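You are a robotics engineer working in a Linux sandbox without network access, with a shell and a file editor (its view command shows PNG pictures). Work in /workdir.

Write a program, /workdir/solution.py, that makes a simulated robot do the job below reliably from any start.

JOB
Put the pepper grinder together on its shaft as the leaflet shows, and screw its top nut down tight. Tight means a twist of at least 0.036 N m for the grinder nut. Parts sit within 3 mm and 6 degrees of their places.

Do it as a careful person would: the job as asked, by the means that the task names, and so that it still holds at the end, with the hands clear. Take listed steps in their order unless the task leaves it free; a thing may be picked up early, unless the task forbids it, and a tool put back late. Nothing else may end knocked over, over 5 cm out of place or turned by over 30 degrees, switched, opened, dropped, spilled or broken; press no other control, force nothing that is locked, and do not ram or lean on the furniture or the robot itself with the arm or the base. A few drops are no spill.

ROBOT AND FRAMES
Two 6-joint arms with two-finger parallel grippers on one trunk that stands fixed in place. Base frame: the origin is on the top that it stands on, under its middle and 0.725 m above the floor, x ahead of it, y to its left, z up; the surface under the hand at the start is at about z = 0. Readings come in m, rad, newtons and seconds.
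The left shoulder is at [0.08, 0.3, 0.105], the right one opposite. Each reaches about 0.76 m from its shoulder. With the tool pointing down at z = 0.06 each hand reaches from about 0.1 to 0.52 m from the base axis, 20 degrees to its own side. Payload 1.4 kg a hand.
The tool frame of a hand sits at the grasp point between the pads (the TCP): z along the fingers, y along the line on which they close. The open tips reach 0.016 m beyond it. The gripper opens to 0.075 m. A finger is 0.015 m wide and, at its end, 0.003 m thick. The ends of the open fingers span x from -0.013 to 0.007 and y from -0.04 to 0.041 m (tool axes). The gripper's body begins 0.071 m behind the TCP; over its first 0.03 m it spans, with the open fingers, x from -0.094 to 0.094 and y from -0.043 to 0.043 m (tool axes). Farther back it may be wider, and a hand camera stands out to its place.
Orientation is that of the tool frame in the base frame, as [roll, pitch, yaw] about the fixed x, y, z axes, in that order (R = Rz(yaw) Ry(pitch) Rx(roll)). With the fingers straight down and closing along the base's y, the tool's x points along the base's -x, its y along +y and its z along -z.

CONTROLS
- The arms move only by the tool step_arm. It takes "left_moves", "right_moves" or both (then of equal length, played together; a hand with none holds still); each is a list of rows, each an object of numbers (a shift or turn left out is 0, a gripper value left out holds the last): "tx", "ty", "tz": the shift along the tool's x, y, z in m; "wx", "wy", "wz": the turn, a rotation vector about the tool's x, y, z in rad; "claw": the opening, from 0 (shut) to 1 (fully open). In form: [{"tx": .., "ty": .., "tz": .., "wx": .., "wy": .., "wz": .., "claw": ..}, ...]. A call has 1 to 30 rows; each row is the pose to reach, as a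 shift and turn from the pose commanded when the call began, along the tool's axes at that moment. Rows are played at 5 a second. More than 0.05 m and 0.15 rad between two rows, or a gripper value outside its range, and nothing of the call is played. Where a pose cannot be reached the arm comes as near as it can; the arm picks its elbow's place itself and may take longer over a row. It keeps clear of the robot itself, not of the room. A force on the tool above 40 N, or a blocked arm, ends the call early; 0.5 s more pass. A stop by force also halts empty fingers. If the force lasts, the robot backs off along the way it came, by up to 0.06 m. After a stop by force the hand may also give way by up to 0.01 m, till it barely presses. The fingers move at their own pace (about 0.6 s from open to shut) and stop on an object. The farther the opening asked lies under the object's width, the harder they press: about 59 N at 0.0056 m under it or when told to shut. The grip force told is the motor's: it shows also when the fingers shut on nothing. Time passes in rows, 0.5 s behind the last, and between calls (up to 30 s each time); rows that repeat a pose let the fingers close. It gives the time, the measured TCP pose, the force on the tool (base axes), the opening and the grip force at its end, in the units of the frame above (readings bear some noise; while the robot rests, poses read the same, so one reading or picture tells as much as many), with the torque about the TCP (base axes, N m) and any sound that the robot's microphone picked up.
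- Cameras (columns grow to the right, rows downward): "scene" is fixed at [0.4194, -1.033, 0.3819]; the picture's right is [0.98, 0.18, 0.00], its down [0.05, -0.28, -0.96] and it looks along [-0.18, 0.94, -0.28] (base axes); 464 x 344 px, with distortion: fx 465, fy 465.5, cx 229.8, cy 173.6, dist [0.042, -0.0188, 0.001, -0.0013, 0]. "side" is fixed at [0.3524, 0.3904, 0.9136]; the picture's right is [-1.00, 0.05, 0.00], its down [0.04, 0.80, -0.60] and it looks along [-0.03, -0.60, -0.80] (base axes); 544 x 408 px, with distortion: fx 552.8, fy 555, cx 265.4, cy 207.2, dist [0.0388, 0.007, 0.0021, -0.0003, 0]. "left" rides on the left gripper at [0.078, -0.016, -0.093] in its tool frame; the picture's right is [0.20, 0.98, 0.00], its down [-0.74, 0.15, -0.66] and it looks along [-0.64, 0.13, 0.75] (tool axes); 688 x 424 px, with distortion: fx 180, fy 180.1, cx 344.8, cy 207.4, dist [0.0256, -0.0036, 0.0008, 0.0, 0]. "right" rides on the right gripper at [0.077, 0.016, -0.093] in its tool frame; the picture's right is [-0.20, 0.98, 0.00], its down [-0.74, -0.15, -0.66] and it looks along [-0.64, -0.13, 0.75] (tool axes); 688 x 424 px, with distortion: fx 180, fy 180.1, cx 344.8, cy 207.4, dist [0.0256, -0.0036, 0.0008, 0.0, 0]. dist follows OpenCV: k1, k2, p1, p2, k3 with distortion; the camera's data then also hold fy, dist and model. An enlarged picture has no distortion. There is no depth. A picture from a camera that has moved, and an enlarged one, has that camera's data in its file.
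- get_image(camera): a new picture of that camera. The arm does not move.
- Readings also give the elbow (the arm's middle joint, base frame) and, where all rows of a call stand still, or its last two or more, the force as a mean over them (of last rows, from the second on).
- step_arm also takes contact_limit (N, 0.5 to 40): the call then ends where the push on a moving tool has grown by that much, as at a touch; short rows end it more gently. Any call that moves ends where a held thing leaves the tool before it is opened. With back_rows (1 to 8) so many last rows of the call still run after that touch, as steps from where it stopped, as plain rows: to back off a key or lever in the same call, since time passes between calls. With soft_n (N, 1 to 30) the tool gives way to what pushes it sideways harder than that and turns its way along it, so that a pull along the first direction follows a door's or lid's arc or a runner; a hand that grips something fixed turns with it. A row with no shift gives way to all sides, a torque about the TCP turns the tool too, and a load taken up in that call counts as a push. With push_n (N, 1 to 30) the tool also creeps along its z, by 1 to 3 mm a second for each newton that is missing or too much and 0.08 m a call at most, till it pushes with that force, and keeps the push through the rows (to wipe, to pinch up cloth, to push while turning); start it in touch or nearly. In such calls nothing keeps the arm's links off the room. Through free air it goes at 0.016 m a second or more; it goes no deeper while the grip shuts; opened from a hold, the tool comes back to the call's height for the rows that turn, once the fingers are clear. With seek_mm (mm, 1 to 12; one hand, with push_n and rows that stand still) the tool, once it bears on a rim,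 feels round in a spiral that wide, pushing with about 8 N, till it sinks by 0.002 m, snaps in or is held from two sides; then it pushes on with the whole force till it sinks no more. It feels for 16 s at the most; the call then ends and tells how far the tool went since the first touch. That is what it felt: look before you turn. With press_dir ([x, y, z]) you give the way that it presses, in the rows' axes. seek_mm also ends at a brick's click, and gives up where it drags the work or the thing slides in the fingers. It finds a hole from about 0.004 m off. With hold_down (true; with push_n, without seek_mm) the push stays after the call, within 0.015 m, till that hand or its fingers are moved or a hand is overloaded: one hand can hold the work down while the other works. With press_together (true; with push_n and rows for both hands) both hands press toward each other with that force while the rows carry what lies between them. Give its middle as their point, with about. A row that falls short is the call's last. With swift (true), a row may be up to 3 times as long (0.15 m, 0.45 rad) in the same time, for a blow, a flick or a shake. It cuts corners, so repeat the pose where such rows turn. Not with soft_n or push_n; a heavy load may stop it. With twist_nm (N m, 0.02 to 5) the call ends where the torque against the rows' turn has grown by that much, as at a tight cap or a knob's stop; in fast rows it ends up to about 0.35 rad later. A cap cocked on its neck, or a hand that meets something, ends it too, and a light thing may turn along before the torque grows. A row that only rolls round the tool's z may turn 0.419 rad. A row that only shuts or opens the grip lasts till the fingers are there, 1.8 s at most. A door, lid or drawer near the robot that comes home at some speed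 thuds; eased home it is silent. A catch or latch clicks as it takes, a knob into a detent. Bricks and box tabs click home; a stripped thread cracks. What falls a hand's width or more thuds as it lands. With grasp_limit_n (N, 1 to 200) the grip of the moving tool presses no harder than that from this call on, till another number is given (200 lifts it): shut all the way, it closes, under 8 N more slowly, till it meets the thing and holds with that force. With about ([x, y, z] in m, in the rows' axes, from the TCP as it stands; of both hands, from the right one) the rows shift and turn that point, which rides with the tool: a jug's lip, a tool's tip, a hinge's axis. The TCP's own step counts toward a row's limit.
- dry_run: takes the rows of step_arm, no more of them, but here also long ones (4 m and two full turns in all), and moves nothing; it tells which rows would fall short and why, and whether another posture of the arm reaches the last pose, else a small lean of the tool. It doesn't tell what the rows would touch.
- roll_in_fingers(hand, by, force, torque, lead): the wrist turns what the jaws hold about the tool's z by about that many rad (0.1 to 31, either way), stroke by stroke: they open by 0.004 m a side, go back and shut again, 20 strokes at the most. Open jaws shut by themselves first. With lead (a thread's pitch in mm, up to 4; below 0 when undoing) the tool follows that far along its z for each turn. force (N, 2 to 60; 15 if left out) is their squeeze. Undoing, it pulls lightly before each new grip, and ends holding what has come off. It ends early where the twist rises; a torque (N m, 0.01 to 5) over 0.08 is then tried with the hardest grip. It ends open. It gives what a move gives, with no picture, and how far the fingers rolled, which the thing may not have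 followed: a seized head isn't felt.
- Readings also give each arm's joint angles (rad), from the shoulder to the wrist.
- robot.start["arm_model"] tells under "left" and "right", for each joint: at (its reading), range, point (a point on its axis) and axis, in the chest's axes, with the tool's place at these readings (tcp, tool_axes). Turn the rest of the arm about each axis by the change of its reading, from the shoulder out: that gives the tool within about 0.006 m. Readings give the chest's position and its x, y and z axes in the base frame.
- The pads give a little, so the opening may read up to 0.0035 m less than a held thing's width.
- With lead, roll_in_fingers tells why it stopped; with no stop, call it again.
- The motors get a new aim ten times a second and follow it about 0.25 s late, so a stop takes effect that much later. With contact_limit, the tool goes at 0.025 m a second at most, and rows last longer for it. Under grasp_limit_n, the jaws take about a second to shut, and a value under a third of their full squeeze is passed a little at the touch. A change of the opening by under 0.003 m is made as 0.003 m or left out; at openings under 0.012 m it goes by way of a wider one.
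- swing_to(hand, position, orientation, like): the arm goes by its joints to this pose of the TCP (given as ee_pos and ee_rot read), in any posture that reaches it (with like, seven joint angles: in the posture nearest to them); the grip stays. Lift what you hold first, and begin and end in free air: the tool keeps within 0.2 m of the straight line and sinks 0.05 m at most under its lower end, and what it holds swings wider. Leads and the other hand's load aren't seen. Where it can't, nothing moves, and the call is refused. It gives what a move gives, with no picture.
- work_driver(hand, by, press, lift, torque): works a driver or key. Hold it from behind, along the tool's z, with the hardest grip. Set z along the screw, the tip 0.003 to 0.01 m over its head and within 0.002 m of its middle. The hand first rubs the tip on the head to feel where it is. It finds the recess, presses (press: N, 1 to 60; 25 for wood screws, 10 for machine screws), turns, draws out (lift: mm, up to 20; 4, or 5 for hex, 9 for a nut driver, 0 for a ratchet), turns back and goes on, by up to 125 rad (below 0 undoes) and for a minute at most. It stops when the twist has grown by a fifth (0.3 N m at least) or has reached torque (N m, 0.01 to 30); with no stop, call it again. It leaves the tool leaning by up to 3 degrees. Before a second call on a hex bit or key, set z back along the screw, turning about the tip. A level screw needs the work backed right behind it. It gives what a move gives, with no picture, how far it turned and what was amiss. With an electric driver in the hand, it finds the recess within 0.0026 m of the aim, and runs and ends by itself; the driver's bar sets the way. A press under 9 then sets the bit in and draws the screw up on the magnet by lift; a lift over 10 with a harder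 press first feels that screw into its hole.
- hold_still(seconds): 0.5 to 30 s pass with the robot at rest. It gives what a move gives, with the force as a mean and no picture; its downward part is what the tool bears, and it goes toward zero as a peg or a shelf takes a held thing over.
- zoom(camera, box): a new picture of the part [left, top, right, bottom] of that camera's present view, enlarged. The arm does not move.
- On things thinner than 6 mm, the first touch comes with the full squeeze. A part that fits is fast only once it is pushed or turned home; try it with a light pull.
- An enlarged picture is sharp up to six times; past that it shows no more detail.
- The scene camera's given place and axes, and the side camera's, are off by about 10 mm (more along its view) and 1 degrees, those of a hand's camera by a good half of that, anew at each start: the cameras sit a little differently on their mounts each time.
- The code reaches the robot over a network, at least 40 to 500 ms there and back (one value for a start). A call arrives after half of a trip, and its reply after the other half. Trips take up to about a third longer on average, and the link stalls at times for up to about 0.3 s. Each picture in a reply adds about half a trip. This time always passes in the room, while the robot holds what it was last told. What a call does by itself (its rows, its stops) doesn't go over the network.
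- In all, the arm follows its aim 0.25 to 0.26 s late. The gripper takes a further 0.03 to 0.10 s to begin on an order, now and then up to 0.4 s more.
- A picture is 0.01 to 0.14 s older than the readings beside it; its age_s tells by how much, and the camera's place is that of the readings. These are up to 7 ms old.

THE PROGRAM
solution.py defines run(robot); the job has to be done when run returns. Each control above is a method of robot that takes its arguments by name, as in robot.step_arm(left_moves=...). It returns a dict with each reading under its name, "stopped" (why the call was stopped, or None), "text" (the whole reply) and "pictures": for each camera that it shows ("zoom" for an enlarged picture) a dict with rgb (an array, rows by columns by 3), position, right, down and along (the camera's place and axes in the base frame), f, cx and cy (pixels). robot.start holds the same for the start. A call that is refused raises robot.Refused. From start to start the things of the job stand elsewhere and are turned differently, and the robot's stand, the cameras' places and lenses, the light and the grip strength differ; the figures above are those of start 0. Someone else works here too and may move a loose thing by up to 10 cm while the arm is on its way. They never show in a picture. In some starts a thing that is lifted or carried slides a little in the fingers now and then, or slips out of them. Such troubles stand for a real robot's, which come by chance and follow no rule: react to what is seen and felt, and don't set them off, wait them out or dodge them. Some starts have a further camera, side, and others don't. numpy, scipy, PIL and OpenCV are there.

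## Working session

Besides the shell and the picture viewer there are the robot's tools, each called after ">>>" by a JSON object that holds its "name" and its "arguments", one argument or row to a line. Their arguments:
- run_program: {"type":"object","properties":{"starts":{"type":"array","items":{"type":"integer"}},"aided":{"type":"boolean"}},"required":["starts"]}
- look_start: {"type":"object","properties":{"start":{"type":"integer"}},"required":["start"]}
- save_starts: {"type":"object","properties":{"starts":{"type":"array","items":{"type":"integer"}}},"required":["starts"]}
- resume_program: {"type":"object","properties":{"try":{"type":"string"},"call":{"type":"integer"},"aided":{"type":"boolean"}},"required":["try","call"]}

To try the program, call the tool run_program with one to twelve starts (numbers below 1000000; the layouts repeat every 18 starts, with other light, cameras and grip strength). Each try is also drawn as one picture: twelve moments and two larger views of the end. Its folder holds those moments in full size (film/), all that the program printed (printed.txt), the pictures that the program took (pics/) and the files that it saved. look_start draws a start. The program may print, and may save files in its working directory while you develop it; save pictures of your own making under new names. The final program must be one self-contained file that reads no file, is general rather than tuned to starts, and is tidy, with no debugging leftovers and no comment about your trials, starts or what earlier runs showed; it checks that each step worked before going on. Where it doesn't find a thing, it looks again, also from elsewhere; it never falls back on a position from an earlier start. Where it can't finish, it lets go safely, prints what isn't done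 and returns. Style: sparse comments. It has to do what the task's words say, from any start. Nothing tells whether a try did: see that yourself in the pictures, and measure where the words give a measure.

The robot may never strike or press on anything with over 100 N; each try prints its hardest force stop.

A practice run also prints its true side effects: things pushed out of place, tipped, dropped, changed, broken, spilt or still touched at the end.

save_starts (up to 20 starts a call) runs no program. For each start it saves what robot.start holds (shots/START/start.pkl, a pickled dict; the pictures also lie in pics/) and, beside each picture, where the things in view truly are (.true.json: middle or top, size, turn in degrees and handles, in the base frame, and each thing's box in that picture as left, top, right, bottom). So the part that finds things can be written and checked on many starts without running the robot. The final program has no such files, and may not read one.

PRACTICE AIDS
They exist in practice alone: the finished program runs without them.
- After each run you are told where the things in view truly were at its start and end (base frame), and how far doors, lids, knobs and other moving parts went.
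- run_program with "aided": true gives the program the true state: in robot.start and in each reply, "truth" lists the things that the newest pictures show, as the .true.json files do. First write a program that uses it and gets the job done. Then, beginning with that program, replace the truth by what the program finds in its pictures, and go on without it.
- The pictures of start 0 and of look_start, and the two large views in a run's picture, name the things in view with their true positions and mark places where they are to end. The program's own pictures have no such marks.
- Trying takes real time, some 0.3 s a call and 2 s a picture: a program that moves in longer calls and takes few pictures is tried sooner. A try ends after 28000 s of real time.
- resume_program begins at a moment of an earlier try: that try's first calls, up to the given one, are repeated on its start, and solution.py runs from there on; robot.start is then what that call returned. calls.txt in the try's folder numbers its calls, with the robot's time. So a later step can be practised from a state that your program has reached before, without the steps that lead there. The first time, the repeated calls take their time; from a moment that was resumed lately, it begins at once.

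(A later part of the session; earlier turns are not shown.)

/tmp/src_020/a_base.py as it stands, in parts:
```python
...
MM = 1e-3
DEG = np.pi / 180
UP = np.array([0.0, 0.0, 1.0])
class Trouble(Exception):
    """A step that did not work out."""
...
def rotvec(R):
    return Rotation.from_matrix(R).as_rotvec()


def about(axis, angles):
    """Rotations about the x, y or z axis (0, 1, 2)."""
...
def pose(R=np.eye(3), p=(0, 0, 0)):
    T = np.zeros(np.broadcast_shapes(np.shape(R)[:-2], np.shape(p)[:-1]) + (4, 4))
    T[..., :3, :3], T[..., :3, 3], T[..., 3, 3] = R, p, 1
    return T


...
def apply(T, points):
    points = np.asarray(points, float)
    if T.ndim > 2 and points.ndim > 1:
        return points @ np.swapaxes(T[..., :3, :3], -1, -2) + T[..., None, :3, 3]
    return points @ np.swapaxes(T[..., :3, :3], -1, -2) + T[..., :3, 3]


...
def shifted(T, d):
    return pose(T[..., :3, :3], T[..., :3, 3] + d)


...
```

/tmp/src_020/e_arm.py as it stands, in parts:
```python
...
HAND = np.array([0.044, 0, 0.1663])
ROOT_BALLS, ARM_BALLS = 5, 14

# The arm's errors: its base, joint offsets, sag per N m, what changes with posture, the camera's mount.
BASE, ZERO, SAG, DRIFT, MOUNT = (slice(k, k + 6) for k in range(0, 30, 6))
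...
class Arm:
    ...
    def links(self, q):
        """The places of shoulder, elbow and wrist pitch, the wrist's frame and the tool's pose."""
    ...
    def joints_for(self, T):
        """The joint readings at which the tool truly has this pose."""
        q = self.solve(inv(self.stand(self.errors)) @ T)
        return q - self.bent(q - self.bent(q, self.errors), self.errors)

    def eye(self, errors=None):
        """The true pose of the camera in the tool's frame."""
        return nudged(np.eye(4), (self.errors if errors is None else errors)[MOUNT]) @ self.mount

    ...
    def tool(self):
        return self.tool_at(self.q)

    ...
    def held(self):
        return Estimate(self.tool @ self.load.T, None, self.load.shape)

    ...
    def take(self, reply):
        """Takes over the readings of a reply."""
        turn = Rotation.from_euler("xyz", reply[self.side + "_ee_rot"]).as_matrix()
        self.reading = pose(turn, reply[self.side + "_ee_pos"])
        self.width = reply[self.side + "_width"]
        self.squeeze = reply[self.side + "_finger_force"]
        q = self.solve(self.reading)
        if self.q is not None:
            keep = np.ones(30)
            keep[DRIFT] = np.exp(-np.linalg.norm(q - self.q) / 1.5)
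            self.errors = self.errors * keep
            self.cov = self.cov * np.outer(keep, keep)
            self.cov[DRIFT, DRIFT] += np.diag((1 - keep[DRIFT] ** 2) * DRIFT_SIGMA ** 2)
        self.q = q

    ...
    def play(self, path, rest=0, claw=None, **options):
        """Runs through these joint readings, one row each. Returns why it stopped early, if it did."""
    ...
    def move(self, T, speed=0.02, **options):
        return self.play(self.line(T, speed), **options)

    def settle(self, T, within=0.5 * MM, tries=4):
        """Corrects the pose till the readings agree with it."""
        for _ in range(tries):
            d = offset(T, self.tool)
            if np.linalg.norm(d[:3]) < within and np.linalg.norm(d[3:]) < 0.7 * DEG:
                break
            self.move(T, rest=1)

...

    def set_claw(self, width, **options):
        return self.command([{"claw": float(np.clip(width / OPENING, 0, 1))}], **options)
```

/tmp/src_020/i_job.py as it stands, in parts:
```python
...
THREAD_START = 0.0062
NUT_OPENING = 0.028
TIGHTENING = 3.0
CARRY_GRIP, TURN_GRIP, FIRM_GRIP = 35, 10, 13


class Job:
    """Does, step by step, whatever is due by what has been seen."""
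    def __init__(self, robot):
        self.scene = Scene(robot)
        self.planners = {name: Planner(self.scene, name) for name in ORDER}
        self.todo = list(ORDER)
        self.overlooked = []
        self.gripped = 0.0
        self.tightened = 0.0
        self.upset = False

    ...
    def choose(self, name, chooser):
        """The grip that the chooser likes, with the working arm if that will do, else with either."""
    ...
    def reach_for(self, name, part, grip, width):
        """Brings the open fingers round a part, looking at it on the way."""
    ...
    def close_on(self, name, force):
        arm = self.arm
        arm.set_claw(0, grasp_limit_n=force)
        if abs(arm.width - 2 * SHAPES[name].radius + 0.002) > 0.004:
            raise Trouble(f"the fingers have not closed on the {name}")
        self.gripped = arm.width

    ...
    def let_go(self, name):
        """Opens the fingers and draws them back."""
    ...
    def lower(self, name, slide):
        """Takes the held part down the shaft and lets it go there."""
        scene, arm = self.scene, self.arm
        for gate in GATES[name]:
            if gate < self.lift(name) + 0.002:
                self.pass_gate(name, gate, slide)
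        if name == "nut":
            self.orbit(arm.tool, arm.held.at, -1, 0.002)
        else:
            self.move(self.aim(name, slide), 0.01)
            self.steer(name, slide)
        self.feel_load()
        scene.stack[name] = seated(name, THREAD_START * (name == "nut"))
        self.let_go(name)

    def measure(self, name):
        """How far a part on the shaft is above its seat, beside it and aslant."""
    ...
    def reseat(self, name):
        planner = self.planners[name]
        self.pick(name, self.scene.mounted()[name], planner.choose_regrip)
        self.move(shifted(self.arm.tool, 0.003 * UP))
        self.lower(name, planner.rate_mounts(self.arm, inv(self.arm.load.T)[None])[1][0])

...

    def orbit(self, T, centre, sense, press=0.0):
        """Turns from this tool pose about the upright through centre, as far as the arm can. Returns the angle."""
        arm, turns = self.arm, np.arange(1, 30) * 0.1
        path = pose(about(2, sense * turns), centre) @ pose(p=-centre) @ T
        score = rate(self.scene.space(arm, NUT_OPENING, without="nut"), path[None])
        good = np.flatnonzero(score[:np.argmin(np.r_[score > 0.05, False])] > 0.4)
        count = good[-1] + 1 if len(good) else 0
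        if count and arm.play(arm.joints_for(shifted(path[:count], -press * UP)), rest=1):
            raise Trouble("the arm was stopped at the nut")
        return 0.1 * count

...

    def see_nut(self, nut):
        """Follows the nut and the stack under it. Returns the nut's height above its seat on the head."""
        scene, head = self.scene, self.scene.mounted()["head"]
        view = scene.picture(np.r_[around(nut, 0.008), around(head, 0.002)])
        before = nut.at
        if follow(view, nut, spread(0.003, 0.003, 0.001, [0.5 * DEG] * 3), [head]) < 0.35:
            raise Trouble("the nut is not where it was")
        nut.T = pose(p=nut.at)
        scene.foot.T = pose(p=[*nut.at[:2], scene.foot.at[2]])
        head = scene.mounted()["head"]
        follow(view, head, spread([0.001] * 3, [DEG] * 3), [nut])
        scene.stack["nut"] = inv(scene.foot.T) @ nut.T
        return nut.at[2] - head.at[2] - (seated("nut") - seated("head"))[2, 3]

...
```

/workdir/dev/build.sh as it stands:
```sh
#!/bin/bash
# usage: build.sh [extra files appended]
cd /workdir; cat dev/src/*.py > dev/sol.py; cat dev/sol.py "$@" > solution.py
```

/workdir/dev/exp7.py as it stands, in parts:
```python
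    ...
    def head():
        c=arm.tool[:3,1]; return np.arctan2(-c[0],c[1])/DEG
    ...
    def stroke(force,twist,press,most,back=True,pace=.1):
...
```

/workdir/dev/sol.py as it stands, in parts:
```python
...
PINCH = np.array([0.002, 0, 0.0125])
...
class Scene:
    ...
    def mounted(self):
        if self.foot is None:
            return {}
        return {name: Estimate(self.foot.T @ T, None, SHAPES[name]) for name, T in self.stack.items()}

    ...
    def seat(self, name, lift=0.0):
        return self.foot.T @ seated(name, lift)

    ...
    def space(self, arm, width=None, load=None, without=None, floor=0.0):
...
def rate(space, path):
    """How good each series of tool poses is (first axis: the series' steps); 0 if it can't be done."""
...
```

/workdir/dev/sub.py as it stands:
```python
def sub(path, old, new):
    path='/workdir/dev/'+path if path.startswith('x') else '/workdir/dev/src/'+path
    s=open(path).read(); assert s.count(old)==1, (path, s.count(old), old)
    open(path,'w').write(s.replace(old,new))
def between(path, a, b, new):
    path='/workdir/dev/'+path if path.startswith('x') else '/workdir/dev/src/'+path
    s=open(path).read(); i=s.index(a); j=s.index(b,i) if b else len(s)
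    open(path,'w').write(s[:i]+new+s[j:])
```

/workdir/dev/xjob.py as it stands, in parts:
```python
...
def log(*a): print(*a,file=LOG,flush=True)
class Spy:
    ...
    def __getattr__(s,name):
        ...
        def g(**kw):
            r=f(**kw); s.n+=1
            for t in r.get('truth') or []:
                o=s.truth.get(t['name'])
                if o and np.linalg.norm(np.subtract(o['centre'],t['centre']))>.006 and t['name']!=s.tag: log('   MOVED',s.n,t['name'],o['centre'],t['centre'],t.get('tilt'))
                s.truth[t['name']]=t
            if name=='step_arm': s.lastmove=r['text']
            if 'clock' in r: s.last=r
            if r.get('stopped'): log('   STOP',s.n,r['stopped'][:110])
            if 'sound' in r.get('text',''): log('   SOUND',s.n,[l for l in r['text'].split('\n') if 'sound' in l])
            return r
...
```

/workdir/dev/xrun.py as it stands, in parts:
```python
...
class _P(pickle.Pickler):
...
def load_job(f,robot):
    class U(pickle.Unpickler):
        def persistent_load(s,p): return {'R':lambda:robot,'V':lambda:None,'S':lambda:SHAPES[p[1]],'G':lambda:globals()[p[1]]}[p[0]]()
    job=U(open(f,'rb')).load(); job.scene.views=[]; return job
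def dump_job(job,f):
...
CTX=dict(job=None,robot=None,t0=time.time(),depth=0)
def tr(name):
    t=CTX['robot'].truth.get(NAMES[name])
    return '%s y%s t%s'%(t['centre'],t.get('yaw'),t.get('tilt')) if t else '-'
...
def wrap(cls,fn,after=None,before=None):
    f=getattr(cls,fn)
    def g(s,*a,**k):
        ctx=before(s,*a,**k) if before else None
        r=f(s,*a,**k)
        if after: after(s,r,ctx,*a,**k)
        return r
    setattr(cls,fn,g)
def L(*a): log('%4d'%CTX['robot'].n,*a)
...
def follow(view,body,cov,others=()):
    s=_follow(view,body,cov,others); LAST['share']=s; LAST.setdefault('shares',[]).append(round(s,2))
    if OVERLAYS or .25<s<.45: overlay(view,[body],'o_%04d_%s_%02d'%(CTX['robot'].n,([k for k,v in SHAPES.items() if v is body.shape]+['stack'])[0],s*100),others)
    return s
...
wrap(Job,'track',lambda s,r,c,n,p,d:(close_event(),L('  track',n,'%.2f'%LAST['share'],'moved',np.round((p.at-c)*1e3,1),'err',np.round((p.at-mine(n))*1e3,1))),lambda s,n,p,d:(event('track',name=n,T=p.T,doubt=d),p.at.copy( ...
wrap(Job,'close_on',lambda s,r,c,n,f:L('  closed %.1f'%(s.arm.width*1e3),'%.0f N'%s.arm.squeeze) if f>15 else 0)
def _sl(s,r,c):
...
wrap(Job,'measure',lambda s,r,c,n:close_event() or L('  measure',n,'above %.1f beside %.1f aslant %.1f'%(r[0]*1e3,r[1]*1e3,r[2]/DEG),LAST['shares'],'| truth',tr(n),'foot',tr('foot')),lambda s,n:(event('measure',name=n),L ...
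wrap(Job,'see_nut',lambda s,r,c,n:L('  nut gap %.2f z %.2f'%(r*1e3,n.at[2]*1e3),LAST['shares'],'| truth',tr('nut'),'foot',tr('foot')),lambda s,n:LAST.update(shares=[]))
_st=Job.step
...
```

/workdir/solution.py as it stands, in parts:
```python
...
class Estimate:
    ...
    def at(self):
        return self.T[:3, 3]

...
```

```bash
cd /workdir && cat dev/src/c_parts.py && grep "nut gap" runs/020_start3/log.txt | cut -c1-200 | tail -30
```

```text
SHAPES = {
    "cone": Lathe([(3.54, 0), (12, 0), (12, 8), (9, 19), (3.54, 19)]),
    "ring": Lathe([(13.8, 0), (17.6, 0), (18.75, 1.15), (18.75, 15.82), (17.6, 16.97), (13.8, 16.97), (12.62, 15.82),
                   (12.62, 1.15)]),
    "barrel": Lathe([(20.2, 0), (25.87, 0), (27.19, 4.75), (27.1, 11.96), (25.8, 27.2), (25.37, 37.7), (25.14, 49.25),
                     (26.24, 69.8), (25.24, 74.75), (20.2, 74.8)], bands=(2, 3)),
    "guide": Lathe([(3.4, 0), (17.6, 0), (18.7, 1.1), (18.7, 9.45), (23.88, 9.45), (23.88, 15.3), (23.3, 15.9), (3.4, 15.9)]),
    "collar": Lathe([(4.0, 0), (7.3, 0), (7.86, 0.55), (7.86, 15.35), (7.3, 15.9), (4.0, 15.9), (3.35, 15.25), (3.35, 0.65)]),
    "head": Lathe([(8.5, 0), (22, 0), (25.8, 4.75), (26.9, 11.4), (24.95, 20.6), (18.9, 27.6), (11, 30.7), (3.25, 30.8),
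                   (3.25, 16), (8.5, 16)]),
    "nut": Lathe([(3.2, 0), (8.9, 0), (8.9, 10.4), (8.9, 13.4), (5.9, 16.4), (0, 16.4), (0, 12), (3.2, 12)], bands=(2,)),
    "foot": Lathe([(0, 0), (28, 0), (28, 2), (29, 2), (29, 13), (28, 14), (2.95, 14), (2.95, 134.5), (1.4, 136), (0, 136)]),
}

ORDER = ("cone", "ring", "barrel", "guide", "collar", "head", "nut")
DISC = Lathe([(0, 0), (29, 0), (29, 14), (0, 14)])
SHAFT = Lathe([(0, 0), (3, 0), (3, 136), (0, 136)])
# How high above the foot's underside each part's underside sits, and where along the part it is held.
SEAT = dict(cone=0.0141, ring=0.014, barrel=0.0141, guide=0.08, collar=0.0959, head=0.096, nut=0.1274)
HELD_AT = dict(cone=0.0078, ring=0.0084, barrel=0.032, guide=0.0135, collar=0.008, head=0.011, nut=0.0082)

BOARD_TOP = 0.012
BOARD_HALF = np.array([0.22, 0.15])
BOARD = Hull(box((-0.22, 0.22), (-0.15, 0.15), (0.0015, 0.0105))
             + box((-0.2185, 0.2185), (-0.1485, 0.1485), (0, BOARD_TOP)))
SHEET = Hull(box((-0.21, 0.21), (0,), (0,)) + box((-0.21, 0.21), (0.146,), (0.265,))
             + box((-0.21, 0.21), (0.148,), (0.264,)) + box((-0.21, 0.21), (0.002,), (0,)))
LEAFLET = Hull(box((-0.21, 0.21), (0, 0.193), (0,)) + box((-0.21, 0.21), (0.144, 0.15), (0.265,)))

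# A finger's cross-sections in the tool frame, in mm: z, its back edge's x, its thickness.
FINGER = np.array([(16, -5, 3), (-10, -28, 7), (-29, -52, 14), (-40, -93, 18), (-48, -93, 21), (-70, -93, 21)]) * MM
FINGER_FRONT = 6.5 * MM
OPENING = 0.075
PINCH = np.array([0.002, 0, 0.0125])
PALM = Hull(box((-0.094, 0.008), (-0.043, 0.043), (-0.062, -0.2)))


def gripper_shape(width, grow=0.0):
    pieces = [Hull([corner for z, back, thick in FINGER[k:k + 2]
                    for corner in box((back - grow, FINGER_FRONT + grow),
                                      side * (width / 2 + np.array([-grow / 3, thick + grow])), (z + grow,))])
              for k in range(len(FINGER) - 1) for side in (-1, 1)]
    return Union(pieces + [PALM], drawn=2)


def finger_balls():
    """Balls (x, distance from the inner face, z, radius) that fill a finger."""
    balls = []
    for z in np.array([14.5, 11, 7, 2, -4, -11, -19, -28, -38, -50, -62]) * MM:
        back, thick = (np.interp(-z, -FINGER[:, 0], FINGER[:, k]) for k in (1, 2))
        r = thick / 2
        count = int(np.ceil((FINGER_FRONT - back - 2 * r) / max(2.2 * r, 0.007))) + 1
        balls += [(x, r, z, r) for x in np.linspace(back + r, FINGER_FRONT - r, count)]
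    return np.array(balls)


FINGER_BALLS = finger_balls()
PALM_BALLS = np.array([(*p, 0.016) for p in box(np.linspace(-0.079, -0.008, 5), np.linspace(-0.028, 0.028, 4), (-0.08,))]
                      + [(-0.044, 0, z, 0.032) for z in (-0.11, -0.135, -0.165)] + [(-0.082, 0, -0.1, 0.018)])
 472   nut gap 5.22 z 153.29 [0.66, 0.75] | truth [0.332, -0.092, 0.153] y-91.0 t0 foot [0.332, -0.092, 0.08] y-47.0 t0
 480   nut gap 4.79 z 152.75 [0.68, 0.73] | truth [0.332, -0.092, 0.153] y127.0 t0 foot [0.332, -0.092, 0.08] y-48.0 t0
 489   nut gap 4.49 z 152.49 [0.68, 0.75] | truth [0.332, -0.091, 0.152] y-16.0 t0 foot [0.332, -0.091, 0.08] y-49.0 t0
 497   nut gap 4.03 z 152.25 [0.69, 0.75] | truth [0.332, -0.09, 0.152] y-160.0 t0 foot [0.332, -0.09, 0.08] y-50.0 t0
 505   nut gap 3.71 z 151.95 [0.69, 0.77] | truth [0.332, -0.09, 0.152] y57.0 t0 foot [0.332, -0.09, 0.08] y-51.0 t0
 514   nut gap 3.33 z 151.56 [0.7, 0.79] | truth [0.332, -0.09, 0.151] y-85.0 t0 foot [0.332, -0.09, 0.08] y-52.0 t0
 522   nut gap 2.94 z 151.02 [0.69, 0.78] | truth [0.332, -0.089, 0.151] y132.0 t0 foot [0.332, -0.089, 0.08] y-54.0 t0
 530   nut gap 2.53 z 150.51 [0.69, 0.77] | truth [0.332, -0.088, 0.15] y-12.0 t0 foot [0.332, -0.088, 0.08] y-55.0 t0
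 539   nut gap 2.24 z 150.35 [0.74, 0.79] | truth [0.332, -0.088, 0.15] y-155.0 t0 foot [0.332, -0.088, 0.08] y-55.0 t0
 547   nut gap 1.80 z 149.83 [0.73, 0.82] | truth [0.332, -0.087, 0.15] y56.0 t0 foot [0.332, -0.087, 0.08] y-56.0 t0
 556   nut gap 1.45 z 149.44 [0.73, 0.84] | truth [0.332, -0.087, 0.149] y-92.0 t0 foot [0.332, -0.087, 0.08] y-57.0 t0
 564   nut gap 1.06 z 149.09 [0.73, 0.84] | truth [0.332, -0.086, 0.149] y119.0 t0 foot [0.332, -0.086, 0.08] y-59.0 t0
 573   nut gap 0.65 z 148.57 [0.75, 0.84] | truth [0.332, -0.086, 0.148] y-28.0 t0 foot [0.332, -0.086, 0.08] y-60.0 t0
 580   nut gap 0.24 z 148.34 [0.73, 0.84] | truth [0.332, -0.085, 0.148] y-177.0 t0 foot [0.332, -0.085, 0.08] y-60.0 t0
 589   nut gap -0.24 z 147.80 [0.74, 0.84] | truth [0.332, -0.085, 0.148] y35.0 t0 foot [0.332, -0.085, 0.08] y-61.0 t0
 598   nut gap -0.27 z 147.64 [0.75, 0.82] | truth [0.329, -0.085, 0.147] y-30.0 t0 foot [0.329, -0.085, 0.08] y-81.0 t0
 607   nut gap -0.18 z 147.48 [0.73, 0.8] | truth [0.322, -0.081, 0.147] y-107.0 t0 foot [0.322, -0.081, 0.08] y-153.0 t0
 616   nut gap -0.22 z 147.63 [0.74, 0.81] | truth [0.32, -0.079, 0.147] y148.0 t0 foot [0.32, -0.079, 0.08] y102.0 t0
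 625   nut gap -0.33 z 147.32 [0.7, 0.83] | truth [0.322, -0.077, 0.147] y74.0 t0 foot [0.322, -0.077, 0.08] y26.0 t0
```

```bash
cd /workdir && grep -v "nut gap" runs/022_start3/log.txt | grep -v MOVED | cut -c1-190 | awk '$1>=680 && $1<=790 || $1=="STOP" && $2>=680 && $2<=790' | head -24
```

```text
 680 grip 8(6) twist None press 0 gap -0.19 | hand 28 of 29 nut 21 foot 21 rel 44 [0.337, -0.083] 0 tq [0.06, 0.04, 0.04] [0.0, 0.01, 0.01] F -0.2 1.1 
 685 grip 10(9) twist None press 0 gap -0.51 | hand 28 of 29 nut 8 foot 8 rel 44 [0.336, -0.084] 0 tq [-0.04, -0.01, -0.02] [-0.02, 0.08, 0.08] F 2.6 1.3 
   STOP 690 stopped in row 2 (right hand): the torque grew by the amount asked; the commanded pose is now the measured one
 692 grip 25(22) twist 0.08 press 5 gap -0.24 | hand 2 of 29 nut -3 foot -1 rel 46 [0.337, -0.083] 0 tq [0.06, -0.03, 0.03] [0.02, 0.05, -0.08] F 0.4 0.3 STOPPED
 698 grip 25(21) twist 0.15 press 5 gap -0.17 | hand 27 of 29 nut 26 foot 23 rel 43 [0.336, -0.077] 0 tq [0.0, 0.01, 0.01] [-0.03, 0.07, 0.04] F 1.0 3.4 
 705 grip 25(22) twist 0.25 press 5 gap -0.35 | hand 28 of 29 nut 26 foot 26 rel 43 [0.339, -0.072] 0 tq [0.04, -0.07, 0.01] [0.03, 0.0, 0.07] F -0.1 3.1 
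 713 grip 30(26) twist None press 5 gap -0.22 | hand 27 of 29 nut 15 foot 12 rel 40 [0.34, -0.067] 0 tq [0.08, -0.08, 0.01] [-0.01, -0.01, 0.07] F -0.1 4.2 
 720 grip 40(34) twist None press 10 gap -0.33 | hand 28 of 29 nut 26 foot 25 rel 39 [0.332, -0.057] 0 tq [0.02, -0.05, -0.03] [-0.06, 0.22, 0.07] F -0.1 11.0 
 727 !! trouble <run_path>.Trouble: the nut is not where it was width 40.0 shares [0.71, 0.7, 0.71, 0.71] ['0.70/230', '0.75/200'] | truth [0.377, -0.053, 0.149] y-43.0 t19
 727 == step nut right  missing [] clock 1058 real 1087 cpu 14
 731 == step nut right  missing [] clock 1063 real 1110 cpu 14
 734    foot 0.72/340 0.35/125 d[ 0.9 -3.5] cam[-0.2  0.9  1.3]
 734   measure nut above 0.9 beside 0.6 aslant 0.0 [0.6, 0.6] | truth [0.334, -0.062, 0.147] y-35.0 t0 foot [0.334, -0.062, 0.08] y-75.0 t0
 734   grip right lean 30
 739   track nut 0.67 moved [ 0.9 -0.9 -1.4] err [0.6 1.  0.1]
 741   track nut 0.72 moved [ 0.1  0.2 -0.5] err [ 0.7  1.2 -0.5]
   STOP 751 stopped in row 2 (right hand): the torque grew by the amount asked; the commanded pose is now the measured one
 753 grip 10(8) twist 0.02 press 2 gap -0.31 | hand 2 of 143 nut -2 foot -1 rel 41 [0.333, -0.062] 0 tq [0.14, -0.01, -0.05] [0.02, -0.05, -0.08] F -0.3 -0.1 STOPPED
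   STOP 759 stopped in row 2 (right hand): the torque grew by the amount asked; the commanded pose is now the measured one
 761 grip 10(12) twist 0.03 press 2 gap -0.16 | hand 2 of 149 nut -1 foot -2 rel 40 [0.333, -0.062] 0 tq [0.07, -0.08, 0.03] [0.09, -0.03, 0.01] F -0.2 -0.2 STOPPED
   STOP 765 stopped in row 2 (right hand): the torque grew by the amount asked; the commanded pose is now the measured one
 767 grip 10(12) twist 0.05 press 2 gap -0.12 | hand 2 of 143 nut -1 foot -1 rel 40 [0.333, -0.062] 0 tq [0.03, -0.1, 0.02] [0.04, -0.03, -0.03] F 0.3 -0.4 STOPPED
 773 grip 10(6) twist 0.08 press 2 gap -0.10 | hand 143 of 143 nut 15 foot 15 rel 40 [0.331, -0.062] 0 tq [-0.13, 0.05, 0.05] [0.05, -0.05, -0.04] F 3.1 0.5 
   STOP 779 stopped in row 2 (right hand): the torque grew by the amount asked; the commanded pose is now the measured one
```

```bash
cd /workdir && cat dev/sub.py && cat dev/src/a_base.py | sed -n 1,103p | grep -n "^def \|^class " && python - <<'EOF'
exec(open('dev/sub.py').read())
sub('e_arm.py','''ROOT_BALLS, ARM_BALLS = 5, 14
''','''ROOT_BALLS, ARM_BALLS = 5, 14
STIFFNESS = np.array([350, 350, 350, 17, 13, 13])
''')
sub('e_arm.py','''        self.squeeze = reply[self.side + "_finger_force"]
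''','')
sub('e_arm.py','''    def set_claw(self''','''    def bear(self, force):
        """Aims the soft joints beyond where they stand, so that the fingers press straight down by so many N more."""
        pinches = apply(self.links(self.q + 1e-4 * np.eye(7, 6))[-1], PINCH)
        levers = (pinches[:6, 2] - pinches[6, 2]) / 1e-4
        return self.play(np.linspace(self.q, self.q - force * levers / STIFFNESS, 5)[1:], rest=2)

    def set_claw(self''')
sub('i_job.py','''NUT_OPENING = 0.028
TIGHTENING = 3.0
CARRY_GRIP, TURN_GRIP, FIRM_GRIP = 35, 10, 13
''','''NUT_OPENING = 0.03
NUT_RAISE = 0.003 * UP
SEATED_TWIST, TIGHT_TWIST = 0.03, 0.07
CARRY_GRIP, TURN_GRIP, FIRM_GRIP = 35, 10, 22
''')
sub('i_job.py','''        self.tightened = 0.0
''','''        self.tight = False
''')
sub('i_job.py','''            self.orbit(arm.tool, arm.held.at, -1, 0.002)
''','''            self.turn(shifted(self.arc(arm.tool, arm.held.at, -0.1), -0.002 * UP))
''')
between('i_job.py','    def orbit(self','    def see_nut(self','''    def arc(self, T, centre, step, count=29):
        """Tool poses that turn from this one about the upright through centre, as far as the arm can."""
        path = pose(about(2, step * np.arange(1, count + 1)), centre) @ pose(p=-centre) @ T
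        score = rate(self.scene.space(self.arm, NUT_OPENING, without="nut"), path[None])
        good = np.flatnonzero(score[:np.argmin(np.r_[score > 0.05, False])] > 0.4)
        return path[:good[-1] + 1 if len(good) else 0]

    def turn(self, path, **options):
        """Follows an arc. Returns whether the twist has ended it."""
        stopped = len(path) and self.arm.play(self.arm.joints_for(path), rest=1, **options)
        if stopped and "torque" not in stopped:
            raise Trouble("the arm was stopped at the nut")
        return bool(stopped)

    def screw(self):
        """Ticks off the nut if it is down and tight; else sets it straight or screws it down."""
        above, _, aslant = self.measure("nut")
        if self.tight and above < 2 * MM:
            self.todo.remove("nut")
        elif above > THREAD_START + 2 * MM or above > THREAD_START - MM and aslant > 6 * DEG:
            self.planners["nut"].setbacks += 1
            self.reseat("nut")
        else:
            self.tight, nut = False, self.scene.mounted()["nut"]
            nut.T = pose(p=nut.at)
            grip = shifted(self.choose("nut", self.planners["nut"].choose_regrip), NUT_RAISE)
            self.reach_for("nut", nut, grip, NUT_OPENING)
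            self.run_down(nut, grip)
            self.tighten(nut, grip)
            self.see_nut(nut)
            self.move(nut.T @ grip)
            self.let_go("nut")

    def take_nut(self, nut, grip, force, go_back=True):
        """Closes the fingers on the nut, after going back for a new stroke. Returns its height above its seat."""
        def square():
            turn = rotvec(self.arm.tool[:3, :3] @ grip[:3, :3].T)[2]
            return pose(about(2, turn), nut.at) @ grip

        gaps = [self.see_nut(nut)]
        if go_back:
            self.turn(self.arc(square(), nut.at, 0.1))
            gaps.append(self.see_nut(nut))
        self.arm.settle(square(), 0.7 * MM, 2)
        self.close_on("nut", force)
        return np.mean(gaps)

    def run_down(self, nut, grip):
        """Turns the nut, stroke by stroke, till it meets the head."""
        press = min(0.0018 + 0.0007 * self.planners["nut"].setbacks, 0.004)
        gaps, turned = [], 0.0
        while turned < 80:
            gap = self.take_nut(nut, grip, TURN_GRIP)
            path = shifted(self.arc(self.arm.tool, nut.at, -0.1), -press * UP)
            near = gap < 1.5 * MM
            felt = self.turn(path, twist_nm=SEATED_TWIST if near else 0.2)
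            self.arm.set_claw(NUT_OPENING)
            stalled = any(at < turned - 11 and old - gap < 0.6 * MM for at, old in gaps)
            if near and (felt or stalled):
                return
            if felt or stalled or len(path) < 3:
                break
            gaps.append((turned, gap))
            turned += 0.1 * len(path)
        raise Trouble("the nut does not run down its thread")

    def tighten(self, nut, grip):
        """Twists the nut, pressing the foot against the board, till the twist is felt twice running."""
        arm, felt = self.arm, False
        for force in np.linspace(4, 8, 9):
            before = felt
            self.take_nut(nut, grip, FIRM_GRIP, go_back=not before)
            arm.bear(force)
            felt = self.turn(self.arc(arm.tool, nut.at, -0.04, 12), twist_nm=TIGHT_TWIST)
            # A stop ends the pressing by itself.
            if not felt:
                arm.bear(-force)
            arm.set_claw(NUT_OPENING)
            if felt and before:
                self.tight = True
                return
        raise Trouble("the nut does not get tight")

''')
EOF
sed -n '/def see_nut/,/setbacks and the end/p' dev/src/i_job.py | head -5
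```

```text
def sub(path, old, new):
    path='/workdir/dev/'+path if path.startswith('x') else '/workdir/dev/src/'+path
    s=open(path).read(); assert s.count(old)==1, (path, s.count(old), old)
    open(path,'w').write(s.replace(old,new))
def between(path, a, b, new):
    path='/workdir/dev/'+path if path.startswith('x') else '/workdir/dev/src/'+path
    s=open(path).read(); i=s.index(a); j=s.index(b,i) if b else len(s)
    open(path,'w').write(s[:i]+new+s[j:])
21:class Trouble(Exception):
25:def unit(v):
30:def rot(v):
34:def rotvec(R):
38:def about(axis, angles):
49:def pose(R=np.eye(3), p=(0, 0, 0)):
55:def inv(T):
60:def apply(T, points):
67:def nudged(T, d):
72:def offset(T, origin):
77:def shifted(T, d):
81:def turn_between(a, b):
89:def angle(a, b):
93:def heading(a):
97:def level_frame(axis):
102:def spread(*sigmas):
    def see_nut(self, nut):
        """Follows the nut and the stack under it. Returns the nut's height above its seat on the head."""
        scene, head = self.scene, self.scene.mounted()["head"]
        view = scene.picture(np.r_[around(nut, 0.008), around(head, 0.002)])
        before = nut.at
```

```bash
cd /workdir && python - <<'EOF'
exec(open('dev/sub.py').read())
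sub('i_job.py','''        before = nut.at
        if follow(view, nut''','''        if follow(view, nut''')
sub('xrun.py',"""'%.0f N'%s.arm.squeeze) if f>15 else 0)""","""'%.0f N'%CTX['robot'].last[s.arm.side+'_finger_force']) if f>25 else 0)""")
sub('xrun.py',"""wrap(Job,'see_nut',lambda s,r,c,n:L('  nut gap %.2f z %.2f'%(r*1e3,n.at[2]*1e3),LAST['shares'],'| truth',tr('nut'),'foot',tr('foot')),lambda s,n:LAST.update(shares=[]))""",
"""def rel():
    t=CTX['robot'].truth
    if 'grinder nut' not in t or 'grinder foot' not in t: return ''
    n,f=t['grinder nut'],t['grinder foot']; return 'nut z%s rel %.0f foot %s y%s t%s'%(n['centre'][2],(n['yaw']-f['yaw']+180)%360-180,f['centre'][:2],f['yaw'],f['tilt'])
wrap(Job,'see_nut',lambda s,r,c,n:L('  nut gap %.2f'%(r*1e3),LAST['shares'],'|',rel()),lambda s,n:LAST.update(shares=[]))
def _hd(s): c=s.arm.tool[:3,1]; return np.arctan2(-c[0],c[1])/DEG
def _tn(s,r,c,path,**k):
    if k: L('  turn',k,'rows',len(path),'hand %.0f'%((c[0]-_hd(s)+180)%360-180),'FELT' if r else '','pinch moved',np.round((apply(s.arm.tool,PINCH)-c[1])*1e3,1))
wrap(Job,'turn',_tn,lambda s,*a,**k:(_hd(s),apply(s.arm.tool,PINCH)))
wrap(Arm,'bear',lambda s,r,c,f:L('  bear %.1f'%f,r,'pinch moved',np.round((apply(s.tool,PINCH)-c[0])*1e3,1),'F',c[1],CTX['robot'].last[s.side+'_force']),lambda s,f:(apply(s.tool,PINCH),CTX['robot'].last[s.side+'_force']))""")
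sub('xjob.py',"""if r.get('stopped'): log(""","""if r.get('stopped') and 'torque grew' not in r['stopped']: log(""")
EOF
cat > dev/exp9.py <<'EOF'

RESUME='/workdir/runs/020_start3/state_0456.pkl'
_tighten=Job.tighten
def _t(self,nut,grip):
    _tighten(self,nut,grip)
    L('ramp'); arm=self.arm
    for k,(tw,f) in enumerate(((.05,5),(.07,5),(.09,6),(.09,6),(.11,7),(.13,8),(.13,8),(.16,9),(.2,10))):
        self.take_nut(nut,grip,22 if tw<.1 else 35,go_back=k==5)
        arm.bear(f)
        felt=self.turn(self.arc(arm.tool,nut.at,-.02,20),twist_nm=tw)
        if not felt: arm.bear(-f)
        arm.set_claw(NUT_OPENING)
Job.tighten=_t
EOF
cat >> dev/xrun.py <<'EOF'
EOF
python - <<'EOF'
exec(open('/workdir/dev/sub.py').read())
sub('xrun.py',"job=U(open(f,'rb')).load(); job.scene.views=[]; return job","job=U(open(f,'rb')).load(); job.scene.views=[]; job.__dict__.setdefault('tight',False); return job")
EOF
bash dev/build.sh dev/xjob.py dev/xrun.py dev/exp9.py && python dev/lint.py; python -c "import ast;ast.parse(open('/workdir/solution.py').read())"
```

```text
undefined []
unused []
unread attrs []
unknown attrs ['Refused', 'as_matrix', 'as_rotvec', 'choice', 'default_rng', 'dijkstra', 'equations', 'from_euler', 'from_matrix', 'from_rotvec', 'get_image', 'neighbors', 'simplices', 'start', 'step_arm', 'uniform']
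lines 2021 long []
```

>>> {"name": "resume_program", "arguments": {
  "try": "020_start3",
  "call": 456,
  "aided": true
}}

```text
start 3: the program ran to its end; ended at 973 s after 220 calls; force stops 0; side effects: none; picture: runs/025_start3/film.png
truly, at the start (base frame, m): grinding cone middle [0.268, -0.189, 0.022], turned 29.0 degrees; grinding ring middle [0.544, -0.166, 0.021], turned 96.0 degrees; grinder barrel middle [0.248, 0.207, 0.025], turned 20.0 degrees; shaft guide middle [0.338, -0.256, 0.02], turned -156.0 degrees; drive collar middle [0.287, 0.058, 0.02], turned -133.0 degrees; grinder head middle [0.376, 0.025, 0.028], turned 76.0 degrees; grinder nut middle [0.1, -0.04, 0.021], turned 90.0 degrees; grinder foot middle [0.332, -0.092, 0.08], turned -45.0 degrees; grinder board middle [0.325, -0.099, 0.006], turned -45.0 degrees; grinder leaflet middle [0.558, 0.081, 0.133], turned -46.0 degrees; utility room door lever middle [0.416, 0.62, 0.296], turned to -0.0 degrees (shut 0.0, open 40.0)
truly, at the end (base frame, m): grinder barrel middle [0.334, -0.084, 0.063], turned -125.0 degrees; shaft guide middle [0.334, -0.084, 0.1], turned -142.0 degrees; grinder head middle [0.333, -0.084, 0.123], turned 74.0 degrees; grinder nut middle [0.333, -0.084, 0.147], turned -25.0 degrees; grinder leaflet middle [0.558, 0.081, 0.133], turned -46.0 degrees; utility room door lever middle [0.416, 0.62, 0.296], turned to -0.0 degrees (shut 0.0, open 40.0); grinder foot middle [0.333, -0.084, 0.08], turned -65.0 degrees; grinder board middle [0.325, -0.099, 0.006], turned -45.0 degrees
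truly, parts that move: utility room door lever turns from 0 (shut) to 40 (open) degrees: -0 at the start, -0 to -0 on the way, -0 at the end
The grinder is put together and its nut is tight.
```

```bash
cd /workdir && cut -c1-150 runs/025_start3/log.txt | awk 'NR<14 || NR>40'
```

```text
 456 == step nut right  missing [] clock 573 real 0 cpu 0
 459    foot 0.70/230 0.75/200 d[-0.5 -0.1] cam[-0.5 -0.6  0.2]
 459   measure nut above 5.4 beside 0.3 aslant 0.4 [0.71, 0.7] | truth [0.332, -0.092, 0.153] y-91.0 t0 foot [0.332, -0.092, 0.08] y-47.0 t0
 459   grip right lean 38
 463   track nut 0.71 moved [ 0.8 -0.1 -0.8] err [ 0.4  0.2 -0.7]
 465   track nut 0.73 moved [ 0.1 -0.2 -0.2] err [ 0.5 -0.  -1. ]
 467   nut gap 4.96 [0.7, 0.71] | nut z0.153 rel -44 foot [0.332, -0.092] y-47.0 t0
 469   nut gap 5.30 [0.74, 0.74] | nut z0.153 rel -44 foot [0.332, -0.092] y-47.0 t0
 474   turn {'twist_nm': 0.2} rows 25 hand 143  pinch moved [ 0.7  0.1 -0.8]
 476   nut gap 5.10 [0.75, 0.78] | nut z0.153 rel 175 foot [0.332, -0.092] y-48.0 t0
 479   nut gap 4.92 [0.76, 0.75] | nut z0.153 rel 175 foot [0.332, -0.092] y-48.0 t0
 482   turn {'twist_nm': 0.2} rows 24 hand 137  pinch moved [ 0.4  0.1 -0.7]
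 484   nut gap 4.81 [0.72, 0.74] | nut z0.152 rel 38 foot [0.332, -0.091] y-49.0 t0
 558   nut gap 1.31 [0.78, 0.83] | nut z0.149 rel -118 foot [0.332, -0.086] y-59.0 t0
 562   turn {'twist_nm': 0.03} rows 25 hand 143  pinch moved [-0.1  0.9 -0.8]
 564   nut gap 1.04 [0.72, 0.82] | nut z0.149 rel 102 foot [0.332, -0.086] y-60.0 t0
 567   nut gap 0.85 [0.77, 0.83] | nut z0.149 rel 102 foot [0.332, -0.086] y-60.0 t0
 572   turn {'twist_nm': 0.03} rows 25 hand 143  pinch moved [ 0.1  0.7 -0.4]
 574   nut gap 0.66 [0.76, 0.8] | nut z0.148 rel -43 foot [0.332, -0.085] y-60.0 t0
 577   nut gap 0.46 [0.78, 0.83] | nut z0.148 rel -43 foot [0.332, -0.085] y-60.0 t0
 582   turn {'twist_nm': 0.03} rows 25 hand 143  pinch moved [ 0.3  0.8 -0.6]
 584   nut gap 0.29 [0.75, 0.83] | nut z0.148 rel 176 foot [0.332, -0.084] y-62.0 t0
 587   nut gap 0.03 [0.77, 0.84] | nut z0.148 rel 176 foot [0.332, -0.084] y-62.0 t0
 591   turn {'twist_nm': 0.03} rows 25 hand 129 FELT pinch moved [-0.8  2.1 -0.9]
 593   nut gap -0.07 [0.74, 0.76] | nut z0.147 rel 65 foot [0.332, -0.084] y-65.0 t0
 595   nut gap -0.18 [0.79, 0.83] | nut z0.147 rel 65 foot [0.332, -0.084] y-65.0 t0
 597   bear 4.0 None pinch moved [-0.3 -0.7 -0.5] F [0.0, 0.0, 0.2] [3.1, 1.6, 6.5]
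 598   turn {'twist_nm': 0.07} rows 12 hand 18 FELT pinch moved [-0.5  0.7  0.1]
 600   nut gap -0.17 [0.71, 0.79] | nut z0.147 rel 53 foot [0.332, -0.084] y-65.0 t0
 602   bear 4.5 None pinch moved [-0.7  0.4 -0.8] F [0.9, 0.8, 0.7] [1.2, -0.4, 4.9]
 603   turn {'twist_nm': 0.07} rows 12 hand 3 FELT pinch moved [0.4 0.6 0.6]
 604 ramp
 605   nut gap -0.17 [0.72, 0.78] | nut z0.147 rel 49 foot [0.333, -0.083] y-64.0 t0
 609   bear 5.0 None pinch moved [-0.2 -0.3 -1. ] F [-4.8, -3.5, -0.5] [-2.2, -1.4, 4.2]
 610   turn {'twist_nm': 0.05} rows 20 hand 1 FELT pinch moved [0.5 0.5 0.7]
 612   nut gap -0.25 [0.74, 0.81] | nut z0.147 rel 49 foot [0.333, -0.083] y-64.0 t0
 614   bear 5.0 None pinch moved [-0.5 -0.5 -0.8] F [0.8, 0.9, 0.6] [-0.2, 0.5, 3.1]
 615   turn {'twist_nm': 0.07} rows 20 hand 0 FELT pinch moved [-0.2  0.6  0.7]
 617   nut gap -0.23 [0.73, 0.8] | nut z0.147 rel 49 foot [0.333, -0.083] y-64.0 t0
 621   bear 6.0 None pinch moved [ 0.4 -1.5 -1. ] F [4.2, 0.0, 3.3] [1.1, -0.3, 6.4]
 622   turn {'twist_nm': 0.09} rows 20 hand 1 FELT pinch moved [0.1 1.  0.8]
 624   nut gap -0.32 [0.73, 0.81] | nut z0.147 rel 48 foot [0.333, -0.083] y-64.0 t0
 628   bear 6.0 None pinch moved [ 0.  -1.1 -0.6] F [-0.4, 0.5, -0.4] [2.8, 1.3, 7.1]
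 629   turn {'twist_nm': 0.09} rows 20 hand 1 FELT pinch moved [0.1 2.1 0.6]
 631   nut gap -0.36 [0.74, 0.81] | nut z0.147 rel 48 foot [0.333, -0.084] y-64.0 t0
 633   closed 16.6 35 N
 634   bear 7.0 None pinch moved [-0.  -0.7 -1.2] F [4.1, 1.8, 4.3] [1.3, 0.6, 9.1]
 635   turn {'twist_nm': 0.11} rows 20 hand 1 FELT pinch moved [0.7 1.9 1.2]
 637   nut gap -0.43 [0.73, 0.82] | nut z0.147 rel 47 foot [0.333, -0.084] y-64.0 t0
 639   nut gap -0.21 [0.76, 0.81] | nut z0.147 rel 47 foot [0.333, -0.084] y-64.0 t0
 642   closed 17.0 34 N
 643   bear 8.0 None pinch moved [-0.4 -0.7 -1.3] F [-1.1, -0.1, 0.4] [-2.0, 0.0, 5.8]
 644   turn {'twist_nm': 0.13} rows 20 hand 4 FELT pinch moved [0.2 0.7 1.1]
 646   nut gap -0.18 [0.76, 0.81] | nut z0.147 rel 44 foot [0.333, -0.084] y-64.0 t0
 648   closed 17.0 33 N
 649   bear 8.0 None pinch moved [ 0.8 -1.4 -1.6] F [0.1, 0.4, -0.5] [-0.1, 0.4, 8.2]
 650   turn {'twist_nm': 0.13} rows 20 hand 1 FELT pinch moved [-0.3  1.9  1.3]
 652   nut gap -0.27 [0.72, 0.81] | nut z0.147 rel 42 foot [0.333, -0.084] y-63.0 t0
 655   closed 17.0 34 N
 656   bear 9.0 None pinch moved [-0.2 -1.4 -1.1] F [-0.7, 0.1, -0.2] [-3.3, 0.6, 4.9]
 657   turn {'twist_nm': 0.16} rows 20 hand 2 FELT pinch moved [-0.1  2.   1.1]
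 659   nut gap -0.17 [0.72, 0.82] | nut z0.147 rel 41 foot [0.333, -0.084] y-64.0 t0
 662   closed 17.0 33 N
 663   bear 10.0 None pinch moved [-0.8 -1.  -1.8] F [2.9, 1.0, 3.6] [-1.2, 0.7, 10.0]
 664   turn {'twist_nm': 0.2} rows 20 hand 22  pinch moved [-0.5  0.  -0.8]
 665   bear -10.0 None pinch moved [1.7 0.6 1.6] F [1.8, 0.2, 7.2] [-0.6, -1.1, -2.3]
 667   nut gap -0.59 [0.74, 0.74] | nut z0.147 rel 40 foot [0.333, -0.084] y-65.0 t0
 671 == step nut right  missing [] clock 967 real 907 cpu 12
 674    foot 0.75/385 0.69/142 d[ 0.1 -1.1] cam[-0.3  0.8  1.4]
 674   measure nut above 0.2 beside 0.6 aslant 0.1 [0.68, 0.68] | truth [0.333, -0.084, 0.147] y-25.0 t0 foot [0.333, -0.084, 0.08] y-65.0 t0
 676 end real 913 cpu 13
```

```bash
cd /workdir && rm -rf /tmp/src_025 && cp -r dev/src /tmp/src_025 && bash dev/build.sh dev/xjob.py dev/xrun.py && df -h /workdir | tail -1 && du -sh runs
```

```text
/dev/vda        252G  4.9G   77G   6% /
2.8G	runs
```

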